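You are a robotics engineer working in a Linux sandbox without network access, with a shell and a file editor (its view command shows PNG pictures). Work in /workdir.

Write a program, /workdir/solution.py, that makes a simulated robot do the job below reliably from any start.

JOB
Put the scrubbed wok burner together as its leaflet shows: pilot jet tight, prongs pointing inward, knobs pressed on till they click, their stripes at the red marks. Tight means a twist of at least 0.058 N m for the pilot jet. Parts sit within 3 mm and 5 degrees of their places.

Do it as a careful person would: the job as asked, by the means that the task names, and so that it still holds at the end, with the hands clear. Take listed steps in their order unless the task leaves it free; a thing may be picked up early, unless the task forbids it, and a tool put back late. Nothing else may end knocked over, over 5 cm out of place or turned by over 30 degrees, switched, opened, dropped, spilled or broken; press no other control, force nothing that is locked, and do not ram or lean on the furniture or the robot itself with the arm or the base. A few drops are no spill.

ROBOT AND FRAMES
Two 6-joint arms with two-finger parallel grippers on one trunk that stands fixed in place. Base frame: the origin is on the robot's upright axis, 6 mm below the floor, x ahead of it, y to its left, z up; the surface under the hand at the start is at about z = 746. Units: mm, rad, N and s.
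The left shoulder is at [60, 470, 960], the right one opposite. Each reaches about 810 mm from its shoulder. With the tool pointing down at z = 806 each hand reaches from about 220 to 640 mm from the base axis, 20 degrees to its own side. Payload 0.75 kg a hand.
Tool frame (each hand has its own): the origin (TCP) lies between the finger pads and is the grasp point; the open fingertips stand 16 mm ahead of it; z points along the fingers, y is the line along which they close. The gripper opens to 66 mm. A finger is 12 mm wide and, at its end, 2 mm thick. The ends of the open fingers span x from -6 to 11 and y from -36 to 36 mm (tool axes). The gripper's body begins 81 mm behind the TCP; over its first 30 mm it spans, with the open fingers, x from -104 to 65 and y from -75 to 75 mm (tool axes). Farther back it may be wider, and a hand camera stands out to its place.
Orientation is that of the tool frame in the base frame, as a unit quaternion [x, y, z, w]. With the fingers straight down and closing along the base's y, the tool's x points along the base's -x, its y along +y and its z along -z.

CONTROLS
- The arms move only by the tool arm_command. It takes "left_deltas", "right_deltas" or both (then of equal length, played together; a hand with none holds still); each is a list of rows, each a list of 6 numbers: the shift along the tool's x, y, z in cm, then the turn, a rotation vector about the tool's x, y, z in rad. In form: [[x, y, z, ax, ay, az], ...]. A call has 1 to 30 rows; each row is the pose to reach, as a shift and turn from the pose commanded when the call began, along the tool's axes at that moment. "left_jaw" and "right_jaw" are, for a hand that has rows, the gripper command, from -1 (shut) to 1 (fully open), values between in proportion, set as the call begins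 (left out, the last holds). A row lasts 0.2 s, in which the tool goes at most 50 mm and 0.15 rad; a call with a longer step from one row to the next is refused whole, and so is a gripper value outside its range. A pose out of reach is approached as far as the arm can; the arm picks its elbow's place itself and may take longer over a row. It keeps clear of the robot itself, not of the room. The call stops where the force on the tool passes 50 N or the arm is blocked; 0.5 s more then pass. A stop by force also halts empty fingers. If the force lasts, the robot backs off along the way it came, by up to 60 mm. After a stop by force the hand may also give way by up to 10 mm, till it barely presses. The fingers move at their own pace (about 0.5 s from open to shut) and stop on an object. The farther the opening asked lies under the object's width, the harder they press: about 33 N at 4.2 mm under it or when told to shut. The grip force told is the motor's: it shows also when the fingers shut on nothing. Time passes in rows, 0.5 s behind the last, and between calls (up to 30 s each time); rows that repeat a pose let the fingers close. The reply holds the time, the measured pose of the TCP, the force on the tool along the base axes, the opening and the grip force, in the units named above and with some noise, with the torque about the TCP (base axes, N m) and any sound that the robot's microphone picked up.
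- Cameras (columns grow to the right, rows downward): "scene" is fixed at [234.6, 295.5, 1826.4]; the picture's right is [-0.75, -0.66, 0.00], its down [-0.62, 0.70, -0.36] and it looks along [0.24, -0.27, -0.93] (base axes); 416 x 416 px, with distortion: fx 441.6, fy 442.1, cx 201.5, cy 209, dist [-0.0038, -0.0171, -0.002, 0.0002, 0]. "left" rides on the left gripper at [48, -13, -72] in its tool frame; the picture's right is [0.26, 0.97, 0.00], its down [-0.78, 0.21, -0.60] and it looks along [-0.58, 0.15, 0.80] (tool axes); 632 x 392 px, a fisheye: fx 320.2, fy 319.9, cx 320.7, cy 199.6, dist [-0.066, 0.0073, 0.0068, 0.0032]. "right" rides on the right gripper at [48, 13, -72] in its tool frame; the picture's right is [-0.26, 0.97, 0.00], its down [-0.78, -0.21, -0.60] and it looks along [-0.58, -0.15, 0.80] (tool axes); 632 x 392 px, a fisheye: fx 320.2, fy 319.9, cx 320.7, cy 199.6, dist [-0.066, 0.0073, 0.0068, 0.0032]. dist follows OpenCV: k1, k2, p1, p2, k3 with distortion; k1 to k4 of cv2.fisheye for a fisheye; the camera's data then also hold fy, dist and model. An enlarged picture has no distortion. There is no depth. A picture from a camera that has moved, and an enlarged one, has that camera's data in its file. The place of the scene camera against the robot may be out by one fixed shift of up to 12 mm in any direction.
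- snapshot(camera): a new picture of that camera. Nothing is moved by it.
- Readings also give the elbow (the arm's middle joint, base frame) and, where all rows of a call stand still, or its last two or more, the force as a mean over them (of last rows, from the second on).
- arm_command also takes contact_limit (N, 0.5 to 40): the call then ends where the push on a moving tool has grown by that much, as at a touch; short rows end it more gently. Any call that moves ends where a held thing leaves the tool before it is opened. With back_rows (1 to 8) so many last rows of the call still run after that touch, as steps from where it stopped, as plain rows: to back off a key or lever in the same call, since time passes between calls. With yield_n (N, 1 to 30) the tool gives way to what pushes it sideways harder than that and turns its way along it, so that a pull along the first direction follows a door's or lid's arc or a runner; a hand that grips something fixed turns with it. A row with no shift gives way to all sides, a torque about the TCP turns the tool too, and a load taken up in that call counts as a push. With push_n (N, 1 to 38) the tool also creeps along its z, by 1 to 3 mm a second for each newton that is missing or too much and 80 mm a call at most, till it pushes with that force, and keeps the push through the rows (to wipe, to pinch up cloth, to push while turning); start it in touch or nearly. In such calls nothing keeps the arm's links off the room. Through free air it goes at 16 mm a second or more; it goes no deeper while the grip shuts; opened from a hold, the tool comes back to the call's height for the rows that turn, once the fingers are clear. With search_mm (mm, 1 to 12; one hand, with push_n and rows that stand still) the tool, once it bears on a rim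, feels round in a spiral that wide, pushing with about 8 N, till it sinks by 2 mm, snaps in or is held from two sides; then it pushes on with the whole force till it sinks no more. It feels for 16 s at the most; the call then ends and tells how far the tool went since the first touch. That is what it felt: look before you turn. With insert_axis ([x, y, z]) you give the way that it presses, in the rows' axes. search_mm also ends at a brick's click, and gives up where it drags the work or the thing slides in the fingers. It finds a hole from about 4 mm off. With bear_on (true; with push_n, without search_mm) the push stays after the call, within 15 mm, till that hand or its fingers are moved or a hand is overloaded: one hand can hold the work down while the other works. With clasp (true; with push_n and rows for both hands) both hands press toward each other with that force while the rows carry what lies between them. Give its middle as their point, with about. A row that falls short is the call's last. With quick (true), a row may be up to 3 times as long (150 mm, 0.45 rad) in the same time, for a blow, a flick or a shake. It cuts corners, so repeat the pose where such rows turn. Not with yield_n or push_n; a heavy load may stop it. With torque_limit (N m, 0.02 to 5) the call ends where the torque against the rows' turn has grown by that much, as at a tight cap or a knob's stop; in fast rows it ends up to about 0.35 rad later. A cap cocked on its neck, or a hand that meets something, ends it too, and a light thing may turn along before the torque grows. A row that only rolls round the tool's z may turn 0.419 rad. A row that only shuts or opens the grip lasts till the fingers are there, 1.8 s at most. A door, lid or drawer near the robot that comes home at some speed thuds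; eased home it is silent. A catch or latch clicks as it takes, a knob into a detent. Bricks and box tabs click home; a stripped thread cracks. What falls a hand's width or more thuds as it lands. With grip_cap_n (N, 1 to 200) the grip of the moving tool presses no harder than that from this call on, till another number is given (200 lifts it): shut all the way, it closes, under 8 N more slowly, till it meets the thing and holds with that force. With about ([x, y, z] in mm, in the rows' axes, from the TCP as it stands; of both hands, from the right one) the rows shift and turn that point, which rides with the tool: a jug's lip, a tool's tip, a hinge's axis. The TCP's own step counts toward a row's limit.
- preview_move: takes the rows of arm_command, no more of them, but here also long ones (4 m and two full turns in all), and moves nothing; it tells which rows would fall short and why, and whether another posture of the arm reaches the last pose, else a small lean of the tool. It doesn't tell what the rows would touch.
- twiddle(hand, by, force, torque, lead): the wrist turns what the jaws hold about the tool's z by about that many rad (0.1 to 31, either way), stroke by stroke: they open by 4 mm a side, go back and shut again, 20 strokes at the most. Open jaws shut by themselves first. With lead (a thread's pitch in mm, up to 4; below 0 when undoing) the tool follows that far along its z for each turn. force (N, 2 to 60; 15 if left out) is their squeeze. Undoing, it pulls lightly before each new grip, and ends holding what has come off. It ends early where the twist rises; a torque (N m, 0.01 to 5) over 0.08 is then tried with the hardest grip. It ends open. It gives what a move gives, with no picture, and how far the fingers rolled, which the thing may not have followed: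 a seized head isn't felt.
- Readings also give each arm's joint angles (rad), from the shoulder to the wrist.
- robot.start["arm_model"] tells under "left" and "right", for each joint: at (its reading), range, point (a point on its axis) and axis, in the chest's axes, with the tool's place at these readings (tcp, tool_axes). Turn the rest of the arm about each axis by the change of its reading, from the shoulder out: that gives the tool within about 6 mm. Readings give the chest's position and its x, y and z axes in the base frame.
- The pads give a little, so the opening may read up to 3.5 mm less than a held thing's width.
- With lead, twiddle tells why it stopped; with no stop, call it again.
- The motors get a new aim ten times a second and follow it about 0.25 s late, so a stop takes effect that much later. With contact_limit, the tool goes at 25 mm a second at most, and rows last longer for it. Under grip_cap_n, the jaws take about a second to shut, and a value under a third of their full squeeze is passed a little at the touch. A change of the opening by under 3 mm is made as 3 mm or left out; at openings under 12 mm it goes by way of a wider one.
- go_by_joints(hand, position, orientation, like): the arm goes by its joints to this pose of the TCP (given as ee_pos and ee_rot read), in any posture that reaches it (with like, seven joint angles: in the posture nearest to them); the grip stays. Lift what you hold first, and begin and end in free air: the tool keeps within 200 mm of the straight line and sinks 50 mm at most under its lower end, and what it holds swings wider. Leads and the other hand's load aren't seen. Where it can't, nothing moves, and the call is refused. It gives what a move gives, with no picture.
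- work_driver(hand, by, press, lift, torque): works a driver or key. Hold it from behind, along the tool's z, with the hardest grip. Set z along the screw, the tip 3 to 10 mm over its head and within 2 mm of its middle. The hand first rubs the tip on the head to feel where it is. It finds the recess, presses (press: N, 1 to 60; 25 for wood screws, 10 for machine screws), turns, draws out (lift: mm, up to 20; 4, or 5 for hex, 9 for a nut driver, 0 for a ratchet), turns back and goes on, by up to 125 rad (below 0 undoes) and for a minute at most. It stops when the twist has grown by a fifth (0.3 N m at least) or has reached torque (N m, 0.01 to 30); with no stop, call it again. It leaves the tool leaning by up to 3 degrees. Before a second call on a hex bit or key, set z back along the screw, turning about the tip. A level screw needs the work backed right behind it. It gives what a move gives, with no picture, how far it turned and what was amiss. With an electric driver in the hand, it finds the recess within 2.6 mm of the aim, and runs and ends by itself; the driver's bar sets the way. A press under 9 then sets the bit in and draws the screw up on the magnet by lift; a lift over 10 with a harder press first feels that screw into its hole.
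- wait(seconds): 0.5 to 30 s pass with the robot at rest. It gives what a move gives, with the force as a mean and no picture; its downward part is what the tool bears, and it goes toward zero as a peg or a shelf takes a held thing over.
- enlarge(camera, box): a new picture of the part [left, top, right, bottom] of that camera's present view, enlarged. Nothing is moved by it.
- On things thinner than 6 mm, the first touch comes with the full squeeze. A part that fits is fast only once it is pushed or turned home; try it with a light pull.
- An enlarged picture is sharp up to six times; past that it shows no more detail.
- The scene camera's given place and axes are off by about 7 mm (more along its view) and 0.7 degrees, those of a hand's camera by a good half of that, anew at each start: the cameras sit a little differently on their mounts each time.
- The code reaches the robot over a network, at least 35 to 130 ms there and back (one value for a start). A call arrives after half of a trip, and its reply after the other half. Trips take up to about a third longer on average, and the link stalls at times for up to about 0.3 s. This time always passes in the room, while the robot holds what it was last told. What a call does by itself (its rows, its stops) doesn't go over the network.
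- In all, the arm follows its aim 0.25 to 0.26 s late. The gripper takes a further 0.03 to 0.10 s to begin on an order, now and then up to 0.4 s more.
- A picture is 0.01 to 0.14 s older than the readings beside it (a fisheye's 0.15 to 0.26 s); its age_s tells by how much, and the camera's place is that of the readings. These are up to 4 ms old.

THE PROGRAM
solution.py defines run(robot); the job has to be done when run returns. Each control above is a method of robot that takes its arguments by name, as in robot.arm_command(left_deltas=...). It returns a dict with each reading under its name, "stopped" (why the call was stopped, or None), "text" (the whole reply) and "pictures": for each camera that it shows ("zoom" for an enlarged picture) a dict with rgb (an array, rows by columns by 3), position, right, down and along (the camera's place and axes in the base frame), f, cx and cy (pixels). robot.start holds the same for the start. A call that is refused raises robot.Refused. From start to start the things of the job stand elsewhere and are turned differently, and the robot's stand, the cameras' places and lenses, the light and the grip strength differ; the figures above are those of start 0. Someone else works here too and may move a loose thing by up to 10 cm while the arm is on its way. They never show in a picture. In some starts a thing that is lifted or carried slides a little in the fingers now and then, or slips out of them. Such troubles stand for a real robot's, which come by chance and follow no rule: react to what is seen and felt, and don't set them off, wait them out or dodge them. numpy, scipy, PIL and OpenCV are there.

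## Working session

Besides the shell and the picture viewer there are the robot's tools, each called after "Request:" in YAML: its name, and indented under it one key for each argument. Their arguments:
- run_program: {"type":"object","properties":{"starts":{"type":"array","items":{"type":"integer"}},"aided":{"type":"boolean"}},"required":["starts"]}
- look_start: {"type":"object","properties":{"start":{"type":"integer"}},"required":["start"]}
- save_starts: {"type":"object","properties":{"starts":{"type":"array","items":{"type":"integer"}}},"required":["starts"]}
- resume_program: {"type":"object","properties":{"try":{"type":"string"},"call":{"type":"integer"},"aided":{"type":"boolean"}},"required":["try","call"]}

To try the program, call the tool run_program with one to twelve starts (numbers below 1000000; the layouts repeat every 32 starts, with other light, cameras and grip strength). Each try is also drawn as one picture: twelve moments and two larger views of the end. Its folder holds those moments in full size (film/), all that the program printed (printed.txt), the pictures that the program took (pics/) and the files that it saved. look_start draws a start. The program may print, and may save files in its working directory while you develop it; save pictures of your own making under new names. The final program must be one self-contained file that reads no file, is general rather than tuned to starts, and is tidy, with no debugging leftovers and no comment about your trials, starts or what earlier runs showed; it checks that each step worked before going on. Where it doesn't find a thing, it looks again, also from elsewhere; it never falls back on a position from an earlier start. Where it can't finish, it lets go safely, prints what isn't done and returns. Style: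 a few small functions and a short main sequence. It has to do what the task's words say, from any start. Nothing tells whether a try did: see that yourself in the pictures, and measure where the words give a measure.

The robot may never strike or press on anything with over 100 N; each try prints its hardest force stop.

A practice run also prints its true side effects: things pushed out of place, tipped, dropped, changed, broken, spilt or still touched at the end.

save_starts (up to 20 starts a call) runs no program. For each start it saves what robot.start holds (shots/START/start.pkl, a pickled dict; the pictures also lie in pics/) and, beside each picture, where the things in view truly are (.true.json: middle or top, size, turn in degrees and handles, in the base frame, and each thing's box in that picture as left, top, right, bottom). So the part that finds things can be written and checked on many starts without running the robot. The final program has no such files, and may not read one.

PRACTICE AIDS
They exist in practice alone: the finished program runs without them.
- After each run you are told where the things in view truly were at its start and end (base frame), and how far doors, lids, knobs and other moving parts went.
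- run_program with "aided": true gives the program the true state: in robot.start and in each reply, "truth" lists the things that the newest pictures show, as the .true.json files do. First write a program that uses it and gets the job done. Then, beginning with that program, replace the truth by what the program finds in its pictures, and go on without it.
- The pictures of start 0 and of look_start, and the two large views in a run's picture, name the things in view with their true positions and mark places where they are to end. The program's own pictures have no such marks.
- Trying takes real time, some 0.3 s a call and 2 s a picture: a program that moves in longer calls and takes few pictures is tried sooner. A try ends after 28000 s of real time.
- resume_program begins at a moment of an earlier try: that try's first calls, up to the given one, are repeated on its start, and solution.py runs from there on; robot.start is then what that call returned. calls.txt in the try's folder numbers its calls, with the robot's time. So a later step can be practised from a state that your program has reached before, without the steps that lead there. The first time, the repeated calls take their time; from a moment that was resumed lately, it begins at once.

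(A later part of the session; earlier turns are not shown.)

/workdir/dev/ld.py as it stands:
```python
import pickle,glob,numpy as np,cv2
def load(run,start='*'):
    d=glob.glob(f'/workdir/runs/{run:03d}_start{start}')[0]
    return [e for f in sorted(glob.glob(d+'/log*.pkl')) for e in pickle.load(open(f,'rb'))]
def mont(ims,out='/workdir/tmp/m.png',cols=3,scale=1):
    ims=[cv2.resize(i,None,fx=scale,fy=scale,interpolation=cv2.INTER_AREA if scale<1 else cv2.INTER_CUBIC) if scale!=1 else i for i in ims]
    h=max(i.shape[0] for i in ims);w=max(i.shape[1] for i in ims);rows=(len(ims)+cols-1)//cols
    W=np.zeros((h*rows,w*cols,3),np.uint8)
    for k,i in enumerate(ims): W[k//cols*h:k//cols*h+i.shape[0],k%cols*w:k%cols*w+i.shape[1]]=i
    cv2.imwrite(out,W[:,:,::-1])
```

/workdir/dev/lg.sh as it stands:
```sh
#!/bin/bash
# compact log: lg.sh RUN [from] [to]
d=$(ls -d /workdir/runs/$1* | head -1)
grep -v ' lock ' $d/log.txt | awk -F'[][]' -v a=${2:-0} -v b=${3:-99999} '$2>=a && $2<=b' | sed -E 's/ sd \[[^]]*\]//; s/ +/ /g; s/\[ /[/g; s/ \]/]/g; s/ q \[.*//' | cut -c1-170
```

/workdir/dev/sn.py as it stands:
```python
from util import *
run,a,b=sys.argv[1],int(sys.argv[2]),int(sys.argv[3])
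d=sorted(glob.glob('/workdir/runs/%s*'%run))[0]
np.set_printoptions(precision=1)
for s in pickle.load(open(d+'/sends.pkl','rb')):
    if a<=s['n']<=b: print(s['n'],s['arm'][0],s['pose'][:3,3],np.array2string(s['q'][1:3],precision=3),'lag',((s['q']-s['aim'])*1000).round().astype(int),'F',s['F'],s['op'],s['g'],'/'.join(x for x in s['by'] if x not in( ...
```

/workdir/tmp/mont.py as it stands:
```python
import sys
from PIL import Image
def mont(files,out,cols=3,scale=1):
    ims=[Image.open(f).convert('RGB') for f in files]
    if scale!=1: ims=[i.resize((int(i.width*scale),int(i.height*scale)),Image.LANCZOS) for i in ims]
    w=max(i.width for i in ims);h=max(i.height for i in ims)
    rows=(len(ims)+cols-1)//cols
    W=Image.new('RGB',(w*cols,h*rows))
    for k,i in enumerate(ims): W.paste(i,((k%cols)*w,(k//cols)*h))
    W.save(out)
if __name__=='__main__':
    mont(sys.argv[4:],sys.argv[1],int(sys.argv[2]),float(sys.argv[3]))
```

```bash
cd /workdir && dev/lg.sh 037_start31 402 447;  python3 dev/sn.py 037_start31 434 441; echo; dev/lg.sh 037_start8 392 426;  python3 dev/sn.py 037_start8 410 425
```

```text
[402] track burner ring 0.64 moved [-0.3 -0.6 0.3 -0.6 -0.3 0.3] at [-0.2 -0.7 0.3] t0.7 truth[-0.2 -0. -0.8] t0
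[402] seated n=0 True [0.7 0. 0. 0.]
[402] KEPT
[402] STEP flame ring
[405] track flame ring 0.89 moved [-1.1 1.3 -0.2 0.6 -0. -1.2] at [-2.4 -264.5 -44.6] t0.5 truth[0.7 -0.1 -0.4] t0
[405] seated n=0 False [264.5 -70.6 0.5 0.]
[405] pick flame ring right slant 20 up w 16 op 66.0 cost 2.2 last [-0. 0. 26.] time 595.6 real 690
[408] track flame ring 0.89 moved [0.5 -0.7 -0.3 0.1 0. -0.5] at [-1.9 -265.2 -44.9] t0.5 truth[0.2 0.6 -0.1] t0
[415] lower n=5 False F 1.7/0.3 [-0.7 -0.9 -1.6] [-0.1 0.2 -0.1]
[417] jaws n=1 0 15.0 32.4
[417] carry flame ring right slant 20 up w 16 op 15.0 cost 2.2 last [-0. 0. 26.] time 609.6 real 700
[420] track flame ring 0.84 moved [-1.1 -0.7 -0.4 0.1 -0.2 -2.] at [3.2 -263.9 -2.6] t2.7 truth[0.4 1.2 -0.4] t2
[423] track flame ring 0.86 moved [-0.6 0.8 0.3 -0.3 -0.3 -7.] at [-0.9 2.6 77.] t0.6 truth[0.5 -0.2 -0.] t1
[425] track flame ring 0.84 moved [-0.6 -0.1 -0.3 0.2 -0.2 2.9] at [-0.6 2.1 57.1] t0.4 truth[0.2 -0.7 -0.1] t0
[431] lower n=5 False F -0.9/-1.4 [-0.2 -1.1 -2.8] [0.1 0.3 -0.2]
[433] track flame ring 0.83 moved [0.2 -0.2 -0.3 -0.6 0.3 -1.1] at [-0.6 -1.9 27.6] t0.8 truth[-0. -0.7 0.4] t1
[433] insert n=9 True [2. 1.6 0.8 0.]
[435] jaws n=1 21.0 21.0 0.1
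[437] track flame ring 0.78 moved [-4.8 1.2 6. -4.5 -3.7 0.8] at [-4.3 0.5 32.1] t5.8 truth[0.4 0.4 -0.] t5
[437] seated n=0 False [4.3 6.1 5.8 0.]
[438] !! stopped in row 8 (right hand): the arm was blocked (hand on something outside); the commanded pose is now the measured one ['stopped in row 8 (right hand): the a
[439] MISHAP the right arm was stopped
[439] KEPT
[441] jaws n=1 76.0 66.0 0.0
[444] jaws n=1 75.8 65.8 0.0
[446] !! stopped in row 9 (right hand): the arm was blocked (hand on something outside); the commanded pose is now the measured one ['stopped in row 9 (right hand): the a
[447] MISHAP the right arm was stopped
[447] KEPT
434 r [ -0.8 -47.5  45. ] [1.137 0.661] lag [ 0  9  0 -5  5  5] F [-3.9, -2.7, 3.6] 15.0 32.9 deliver/perform/let_go
435 r [  0.1 -49.1  43.8] [1.138 0.663] lag [-3 10  2 -5  3 -1] F [-2.8, -2.2, 2.7] 21.0 0.1 deliver/perform/let_go/jaws
436 r [ -4.8 -46.8  53.7] [1.139 0.62 ] lag [ 4 67 10  2  4  6] F [9.2, 7.3, -8.5] 21.2 0.6 deliver/perform/let_go/reach
439 r [-25.9 -50.7  50.6] [1.122 0.652] lag [-1 22 11  1 -2 -9] F [-1.6, -0.5, -0.4] 65.8 0.1 locate/inspect/watch/travel
440 l [-304.2  578.   221.8] [-0.352  2.047] lag [ 7 12  3 -5  4  6] F [-1.4, -1.3, -1.5] 66.0 0.0 recover/let_go
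441 l [-304.2  578.   221.8] [-0.352  2.047] lag [ 7 12  3 -5  4  6] F [-1.0, 0.9, -0.6] 66.0 0.0 recover/let_go/jaws

[396] lower n=6 False F 1.7/-0.2 [0.8 -0.4 -2.6] [-0.1 -0.1 0.5]
[398] jaws n=1 0 22.9 31.3
[398] carry burner ring right slant 25 up w 22 op 22.9 cost 4.1 last [0. 0. 0.] time 683.7 real 801
[410] track burner ring 0.73 moved [5.6 -1.7 -4. -6.2 -12. -1.4] at [7.6 -485.5 -21.3] t15.0 truth[0.5 2.1 0.4] t15
[410] MISHAP the burner ring sits askew in the hand
[410] KEPT
[412] jaws n=1 75.4 65.4 0.1
[423] !! None ["right hand out of reach, approached as far as the arm can: row 1 (row 1: the arm would meet the robot's body; short by 10.0 mm and 0.0 rad)"]
[424] MISHAP the right arm was stopped
[424] KEPT
[426] jaws n=1 27.7 27.9 0.0
411 l [-357.6  457.3  222.9] [-0.35   2.039] lag [ 0 12  2  1  3 -3] F [2.2, 0.1, 0.8] 65.4 0.0 recover/let_go
412 l [-357.6  457.3  222.9] [-0.35   2.039] lag [ 0 12  2  1  3 -3] F [1.5, 0.8, 0.7] 65.4 0.1 recover/let_go/jaws
413 l [-357.6  457.3  222.9] [-0.35   2.039] lag [ 2 12  2 -3  4  2] F [1.8, 0.8, 0.1] 65.4 0.1 recover/let_go/reach
414 r [  -8.4 -520.    49.4] [0.642 1.638] lag [  3  55  12   7  15 -21] F [2.0, 0.4, -10.4] 21.7 30.7 recover
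415 r [-254.3 -227.2   99.2] [0.346 1.916] lag [ -1  48  -6  23   4 -36] F [2.7, 3.3, -9.1] 21.7 31.3 recover/travel
416 r [-258.9 -239.6   54.5] [0.461 1.927] lag [  0  12   4  10   2 -23] F [-0.2, 0.1, -4.9] 21.7 30.5 recover/travel
417 r [-258.9 -239.6   53.4] [0.464 1.928] lag [  0  12   4  10   2 -22] F [-0.2, -0.2, -5.5] 21.7 31.0 recover/alight/tare/nudge
418 r [-258.5 -239.1   43. ] [0.493 1.931] lag [  0  15   1   8   3 -17] F [0.4, 0.7, -6.5] 21.7 31.0 alight/lower/nudge
419 r [-259.1 -238.3   33.2] [0.52 1.93] lag [  0  16  -4  19   3 -28] F [-0.4, 0.1, -5.6] 21.7 30.7 alight/lower/nudge
420 r [-258.4 -239.8   22.9] [0.549 1.937] lag [  0  16  -2  10   2 -20] F [-0.1, -0.1, -5.6] 21.7 31.0 alight/lower/nudge
421 r [-259.5 -239.7   12.5] [0.577 1.937] lag [  0  17  -4  20   4 -29] F [0.2, 0.0, -5.2] 21.7 30.7 alight/lower/nudge
422 r [-259.2 -239.4    4.4] [0.601 1.936] lag [  0  12  -6  31   9 -41] F [-0.2, 0.1, -5.7] 21.7 31.0 alight/lower/nudge
424 r [-260. -240.    4.] [0.6   1.939] lag [  0  23  15   9  -4 -15] F [-0.3, -1.2, -7.3] 21.7 31.4 alight/lower/nudge
425 r [-260.4 -239.9    3.3] [0.601 1.939] lag [ 0 18 10  1 -3 -4] F [-0.1, 0.8, -7.0] 21.7 31.2 recover/let_go
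```

```bash
cd /workdir && dev/lg.sh 037_start9 920 960; echo; dev/lg.sh 037_start27 0 135 | grep -E 'jet|pick'; python3 dev/sn.py 037_start24 25 34;  dev/lg.sh 037_start6 96 110
```

```text
[922] SLID 0.70 [0.1 -1.8 -0. -0. -0. -0.5]
[922] track wok prong 0.84 moved [1.7 -0.5 -1.7 2.5 -2.2 3.5] at [-69.4 74. 53.4] t0.8 truth[-0.6 -0.3 0.5] t0
[930] lower n=6 False F 0.1/-2.0 [0.4 -0.3 -0.1] [0. 0.1 -0.2]
[933] feel n=3 True F 2.2 [-71.2 71.8 8.]
[934] lower n=1 True F 0.9/-2.0 [-0. 0.6 9.2] [0. -0.1 0.]
[936] SLID 0.48 [-0.2 -1.6 -0. 0. -0. -0.6]
[936] SLID 0.46 [-0.6 -1.6 -0. 0. -0. -0.8]
[936] track wok prong 0.40 moved [1.1 0. 0.9 0.1 -2. 2.6] at [-69.5 71.4 5.8] t2.1 truth[-1.8 -0.5 -0.2] t1
[937] SLID 0.50 [-0.1 -1.6 -0. 0. -0. -0.7]
[937] SLID 0.48 [-0.4 -1.6 -0. 0. -0. -0.7]
[937] track wok prong 0.39 moved [-0.6 1. 2. 0.1 -1.7 3.3] at [-71.5 72.2 6.9] t1.8 truth[-0.1 -1.4 -1.3] t1
[940] SLID 0.69 [1.1 -1. -0. -0. -0. -0.2]
[940] track wok prong 0.76 moved [0.4 -0.4 -1.3 0.2 0.6 -0.3] at [-71.5 72. 5.8] t1.3 truth[-0.5 -1. 0.1] t1
[940] insert n=23 True [0.6 5.8 1.3 2.9]
[943] jaws n=1 21.6 21.6 0.2
[945] SLID 0.64 [0.7 -2. -0. -0. -0. -0.2]
[945] track wok prong 0.36 moved [0.7 0.4 -0.4 9. -2.1 -1.5] at [-68.8 78.4 1.7] t9.3 truth[116. -0.2 0.4] t0
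[948] track wok prong 0.33 moved [0.2 0.9 -0.7 -3.1 0.9 -1.3] at [-68.8 77.4 0.1] t6.0 truth[115.8 -1.1 1.1] t0
[950] search wok prong 0.64 [-89.6 143.1 -11.1] t108 truth[-1.1 0.4 -14.5] t90
[951] track wok prong 0.72 moved [-1.3 0.4 -6.3 -1.6 -15.2 -0.5] at [-93.2 144.1 -28.3] t92.6 truth[0.2 -0.1 -8.2] t90
[951] seated n=0 False [75.9 -28.3 92.6 126.8]
[951] pick gas knob right slant 5 up w 11 op 64.5 cost 1.5 stand [-260. -240. -57.] time 1342.5 real 1603
[954] track gas knob 0.90 moved [-3.1 -9.3 -1.7 5.5 -4.4 0.8] at [-164.2 -274.6 -48.1] t31.5 truth[2.5 -0.9 0.4] t31

[21] search pilot jet 0.78 [-203.7 -186.1 -48.7] t92 truth[-0.5 1. 0.3] t90
[56] STEP pilot jet
[99] track pilot jet 0.70 moved [-3.4 -0.8 -0.1 3.1 -5. 1.1] at [-179.7 -191.1 -48.7] t91.8 truth[1.8 -1.8 -0.6] t90
[99] pick gas knob right slant 10 up w 11 op 66.0 cost 0.8 stand [-260. -240. -57.] time 141.3 real 170
[133] track pilot jet 0.74 moved [0.1 0.2 0.2 -0.7 0.4 0.2] at [-179.7 -191. -48.7] t91.4 truth[1.8 -2. -0.8] t90
[133] pick gas knob right slant 10 up w 11 op 65.8 cost 0.8 stand [-260. -160. -57.] time 179.2 real 208
25 l [-131.4  -18.5  151.5] [0.622 1.22 ] lag [-2  2 17 -2 -7  2] F [-2.5, 2.8, -0.6] 66.0 0.0 prepare/calibrate
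28 l [ -3.9 122.2 133.1] [0.563 1.41 ] lag [-5 33  2  9  1 -6] F [3.1, -0.8, -0.6] 66.0 0.0 prepare/calibrate
33 l [ 16.9 115.6 134.9] [0.549 1.516] lag [-1 18 11  3 -2 -4] F [-0.7, -0.6, -0.8] 66.0 0.1 prepare/calibrate
[99] track pilot jet 0.68 moved [-3. -0.7 2.4 -7.6 -10.7 4.4] at [-62.3 -183.8 -35.4] t90.5 truth[0.8 3.8 -2.5] t92
[99] seated n=0 False [183.9 -39.9 90.5 0.]
[99] pick pilot jet right slant 65 up w 14 op 66.0 cost 4.7 last [-64. 0. 4.5] time 148.4 real 175
[102] track pilot jet 0.70 moved [-0.4 3.1 -2.8 -5.2 -7.6 -2.2] at [-62.3 -181.3 -37.3] t93.1 truth[1.2 0.7 0.4] t92
[108] lower n=4 True F 7.5/2.0 [-0.1 0.3 5.8] [-0.6 -0.3 0.1]
[109] MISHAP the fingers met something
[109] KEPT
```

```bash
cd /workdir && python3 dev/sn.py 037_start9 933 948; cd runs/037_start9; python3 ../../tmp/mont.py /tmp/m.png 2 1 o0936.jpg o0940.jpg o0945.jpg o0951.jpg
```

```text
933 l [-69.2  68.2  80.1] [1.021 0.686] lag [ 0  8 10  3 -3  0] F [1.8, -1.6, 0.2] 11.6 32.8 insert/feel/nudge
934 l [-69.4  68.3  78.3] [1.021 0.692] lag [ 0  6 10  3 -1  0] F [1.3, -1.5, 0.9] 11.6 32.9 insert/lower/nudge
935 l [-69.5  68.   77.4] [1.022 0.692] lag [ 7 42 15 -1 -6 11] F [2.8, -2.0, -3.7] 11.6 33.0 carry/<genexpr>/insert/ease
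938 r [-111.8  -97.8  157. ] [0.701 1.06 ] lag [ -6   4  12 -11  10   8] F [-3.3, -2.6, -0.5] 64.5 0.1 insert/gauge/watch/travel
939 r [-116.4  -94.5  154.5] [0.701 1.067] lag [-2  5  5 -6  3  2] F [0.4, 0.1, -0.6] 64.5 0.0 insert/gauge/watch/travel
941 l [-70.4  64.   89.9] [1.021 0.653] lag [  1  19  33   0 -10  -1] F [-2.3, 2.2, -3.0] 11.6 33.3 deliver/perform/settle/nudge
942 l [-69.1  64.5  90.4] [1.022 0.651] lag [ 1  8 13 -1 -5  3] F [1.4, -0.9, -0.2] 11.6 32.8 deliver/perform/let_go
943 l [-69.1  65.7  89. ] [1.022 0.655] lag [ 2  8 18  0 -6  5] F [1.2, -0.5, 0.7] 21.6 0.2 deliver/perform/let_go/jaws
944 l [-68.4  67.8 110.8] [1.011 0.603] lag [ 1 35 21 -2 -6  2] F [-0.2, 0.0, -2.3] 21.6 0.1 deliver/perform/let_go/reach
946 l [-124.1  113.   159.2] [0.889 0.64 ] lag [  4  33  13  -5 -20  -1] F [6.3, -4.0, 0.5] 65.7 0.1 locate/inspect/watch/travel
947 l [-124.7  114.   159.8] [0.891 0.635] lag [  4   6  23  -2 -11   2] F [-5.8, 4.6, -1.8] 65.7 0.1 locate/inspect/watch/travel
```

View /tmp/m.png

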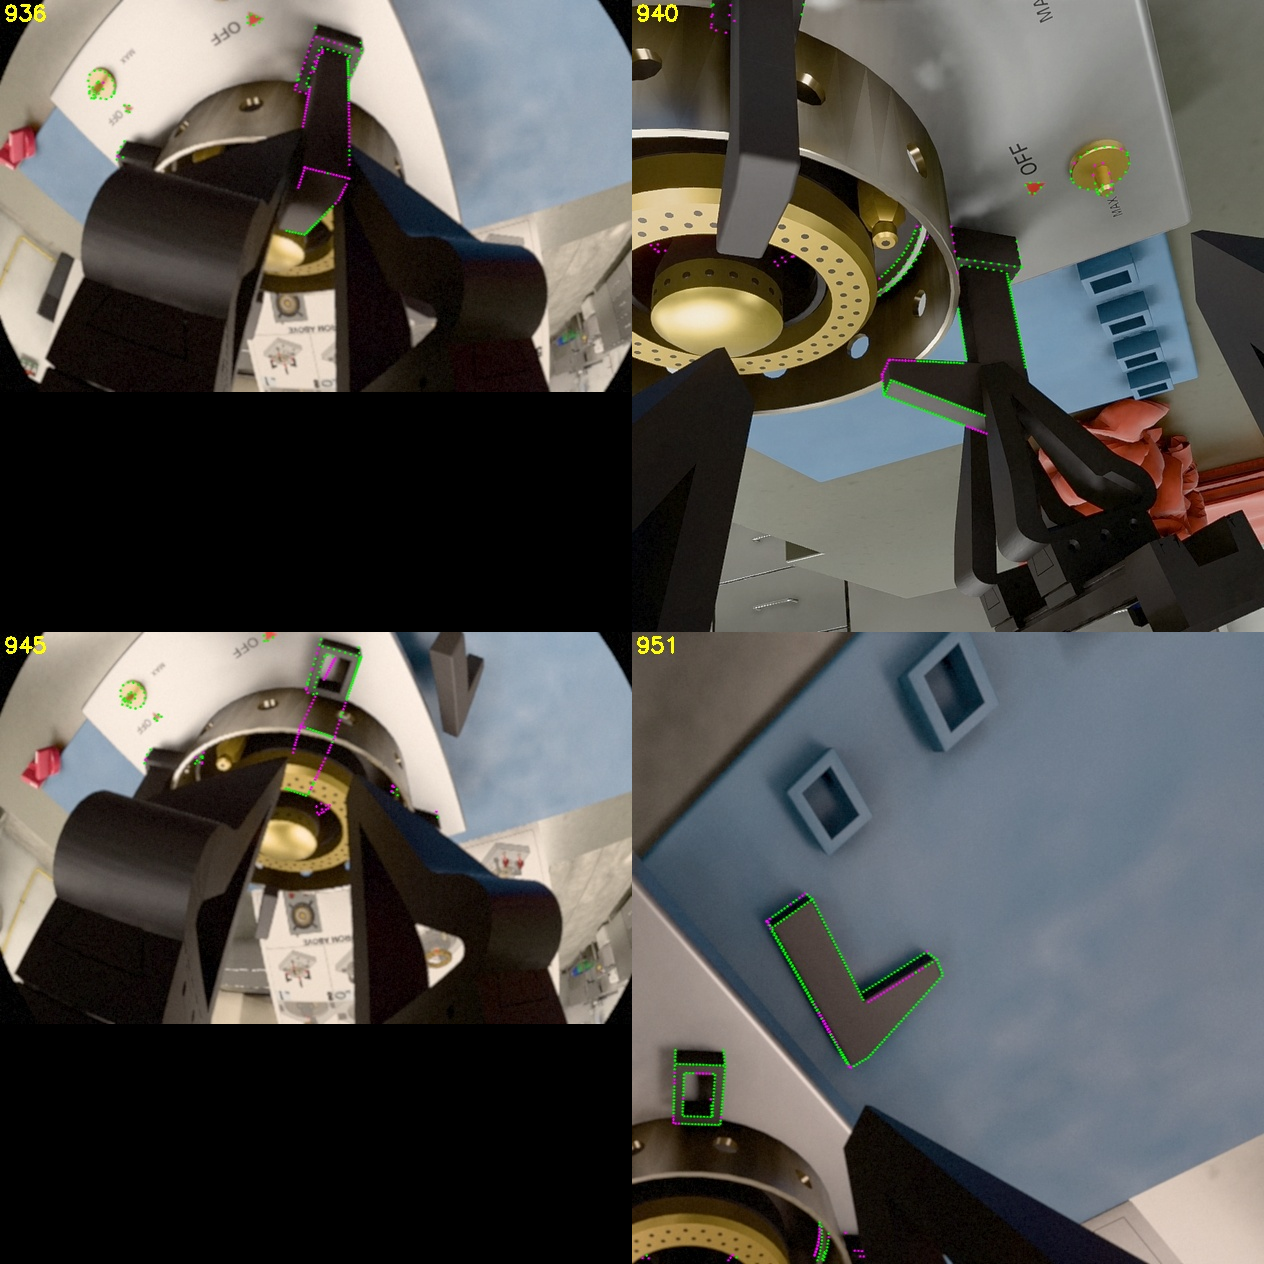

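```bash
cd /workdir && cat dev/util.py dev/k1.py; ls runs/037_start27 | head -50 | tr '\n' ' '
```

```text
import sys,pickle,glob,time
sys.path.insert(0,'/tmp');sys.path.insert(1,'/workdir/dev')
from core import *
from ld import mont
np.set_printoptions(suppress=True,linewidth=200,precision=2)
def draw(pic,outl,scale=1,gamma=.7):
    I=(255*(pic.rgb/255.)**gamma).astype('u1')
    if scale!=1: I=cv2.resize(I,None,fx=scale,fy=scale,interpolation=cv2.INTER_CUBIC)
    for o in outl:
        if not len(o.points): continue
        pl,st=o.peaks(o.points,3);now=pic.project(o.points)
        good=(st*np.exp(-(pl-(now*o.normal).sum(1)[:,None])**2/4.5)).max(1)
        for p,g in zip(now,good): cv2.circle(I,tuple(int(v) for v in ((p+.5)*scale-.5)*16),12,(0,255,0) if g>.4 else (255,0,255),-1,cv2.LINE_AA,4)
    return I
import json
def world(s):
    t=[t for t in json.load(open(f'/workdir/shots/{s}/pics/000_scene.true.json'))['things'] if 'body' in t['name']][0]
    return inv(shift(*t['centre'][:2],t['foot_top_z'][0]+45)@turn('z',(t['yaw']+90)*DEG)@shift(17.5))
def tload(run,n):
    d=pickle.load(open(sorted(glob.glob('/workdir/runs/%s*'%run))[0]+'/t%04d.pkl'%n,'rb'))
    P=d['pose'];data=dict(rgb=cv2.imdecode(d['png'],1),position=P[:3,3],right=P[:3,0],down=P[:3,1],along=P[:3,2],f=d['focus'][0],fy=d['focus'][1],cx=d['centre'][0]+.5,cy=d['centre'][1]+.5)
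    if d['fisheye'] is not None: data.update(model='fisheye',dist=d['fisheye'])
    p=Picture(data);sh=[s for o in d['op'] for s in (fingertips(round(o)),knuckles(round(o)),PALM)];p.masks=list(zip(sh,d['masks']));return p,d
def crop(p,shape,T,scale,gamma=.5,dots=True,pad=15):
    o=Outline(p,[(shape,T)]);I=draw(p,[o] if dots else [],scale,gamma);px=p.project(apply(T,shape.quads.reshape(-1,3)))
    a,b=np.maximum(px.min(0)-pad,0).astype(int)*scale,(px.max(0)+pad).astype(int)*scale;return I[a[1]:b[1],a[0]:b[0]]
def sheet(L,fn,cols):
    H=max(i.shape[0] for i in L);W=max(i.shape[1] for i in L);L=[np.pad(i,((0,H-i.shape[0]),(0,W-i.shape[1]),(0,0))) for i in L]
    while len(L)%cols: L.append(L[0]*0)
    cv2.imwrite(fn,np.vstack([np.hstack(L[i:i+cols]) for i in range(0,len(L),cols)])[...,::-1])
import re
KINDS={k.name:k for k in (JET,INNER,CROWN,RING,FLAME,GUARD,PRONG,KNOB)}
def tracks(runs,kind,lo=.5):
    """(run,n,picture,d,true middle,true tilt)"""
    for run in runs:
        for l in open(sorted(glob.glob('/workdir/runs/%s*'%run))[0]+'/log.txt'):
            m=re.match(r'\[(\d+)\] +track %s (\S+) .*truth\[(.*)\] t(\d+)'%kind.name,l)
            if m and float(m[2])>lo:
                off=np.array(m[3].split(),float)
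                if norm(off)<9:
                    p,d=tload(run,int(m[1]));d['others']=[(BODY,ORIGIN),*SURROUNDINGS,*[(KINDS[k].shape,T) for k,T in d['others']]]
                    yield run,int(m[1]),p,d,apply(d['result'][1],kind.shape.middle)+off,int(m[4])
from util import *
import os
runs=[os.path.basename(d) for d in sorted(glob.glob('/workdir/runs/03[012]*'))]
for kind in (INNER,CROWN,RING,FLAME,GUARD,PRONG,KNOB,JET):
    pos=[];neg=[]
    for run,n,p,d,mid,tilt in tracks(runs,kind,.3):
        seat=min([s for k,s in STEPS if k is kind],key=lambda s:norm(apply(s,kind.shape.middle)-mid));off=mid-apply(seat,kind.shape.middle)
        if norm(off)>22: continue
        ot=d['others'];M,sc,_=fit([p],[(kind.shape,seat)],ot,sigma=(.3,.3,.01,1e-4,1e-4,.01),reaches=(4,3))
        e=evidence(p,(kind.shape,M@seat),ot);f=evidence(p,(kind.shape,d['result'][1]),ot)
        r=d['result'][1];err=norm(apply(r,kind.shape.middle)-mid)
        (pos if norm(off)<2 and tilt<3 else neg).append((e/max(f,1),sc,norm(twist_of(about(-mid,M))[:3]),norm(off),tilt,err,run[2:].replace('_start',':'),n))
    print(kind.name,len(pos),len(neg))
    F=lambda L:' | '.join('%.2f s%.2f m%.1f o%.0f t%d e%.0f %s@%d'%x for x in L)
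    print('  pos',F(sorted(pos)[:6]));print('  neg',F(sorted(neg)[::-1][:6]))
calls.txt film film.png k0056.pkl k0422.pkl log.txt o0014.jpg o0015.jpg o0016.jpg o0017.jpg o0018.jpg o0019.jpg o0020.jpg o0021.jpg o0099.jpg o0102.jpg o0115.jpg o0118.jpg o0130.jpg o0133.jpg o0136.jpg o0147.jpg o0150.jpg o0162.jpg o0165.jpg o0168.jpg o0182.jpg o0185.jpg o0188.jpg o0202.jpg o0205.jpg o0208.jpg o0222.jpg o0225.jpg o0228.jpg o0243.jpg o0246.jpg o0249.jpg o0264.jpg o0267.jpg o0270.jpg o0284.jpg o0287.jpg o0290.jpg o0305.jpg o0308.jpg o0311.jpg o0326.jpg o0329.jpg o0332.jpg 
```

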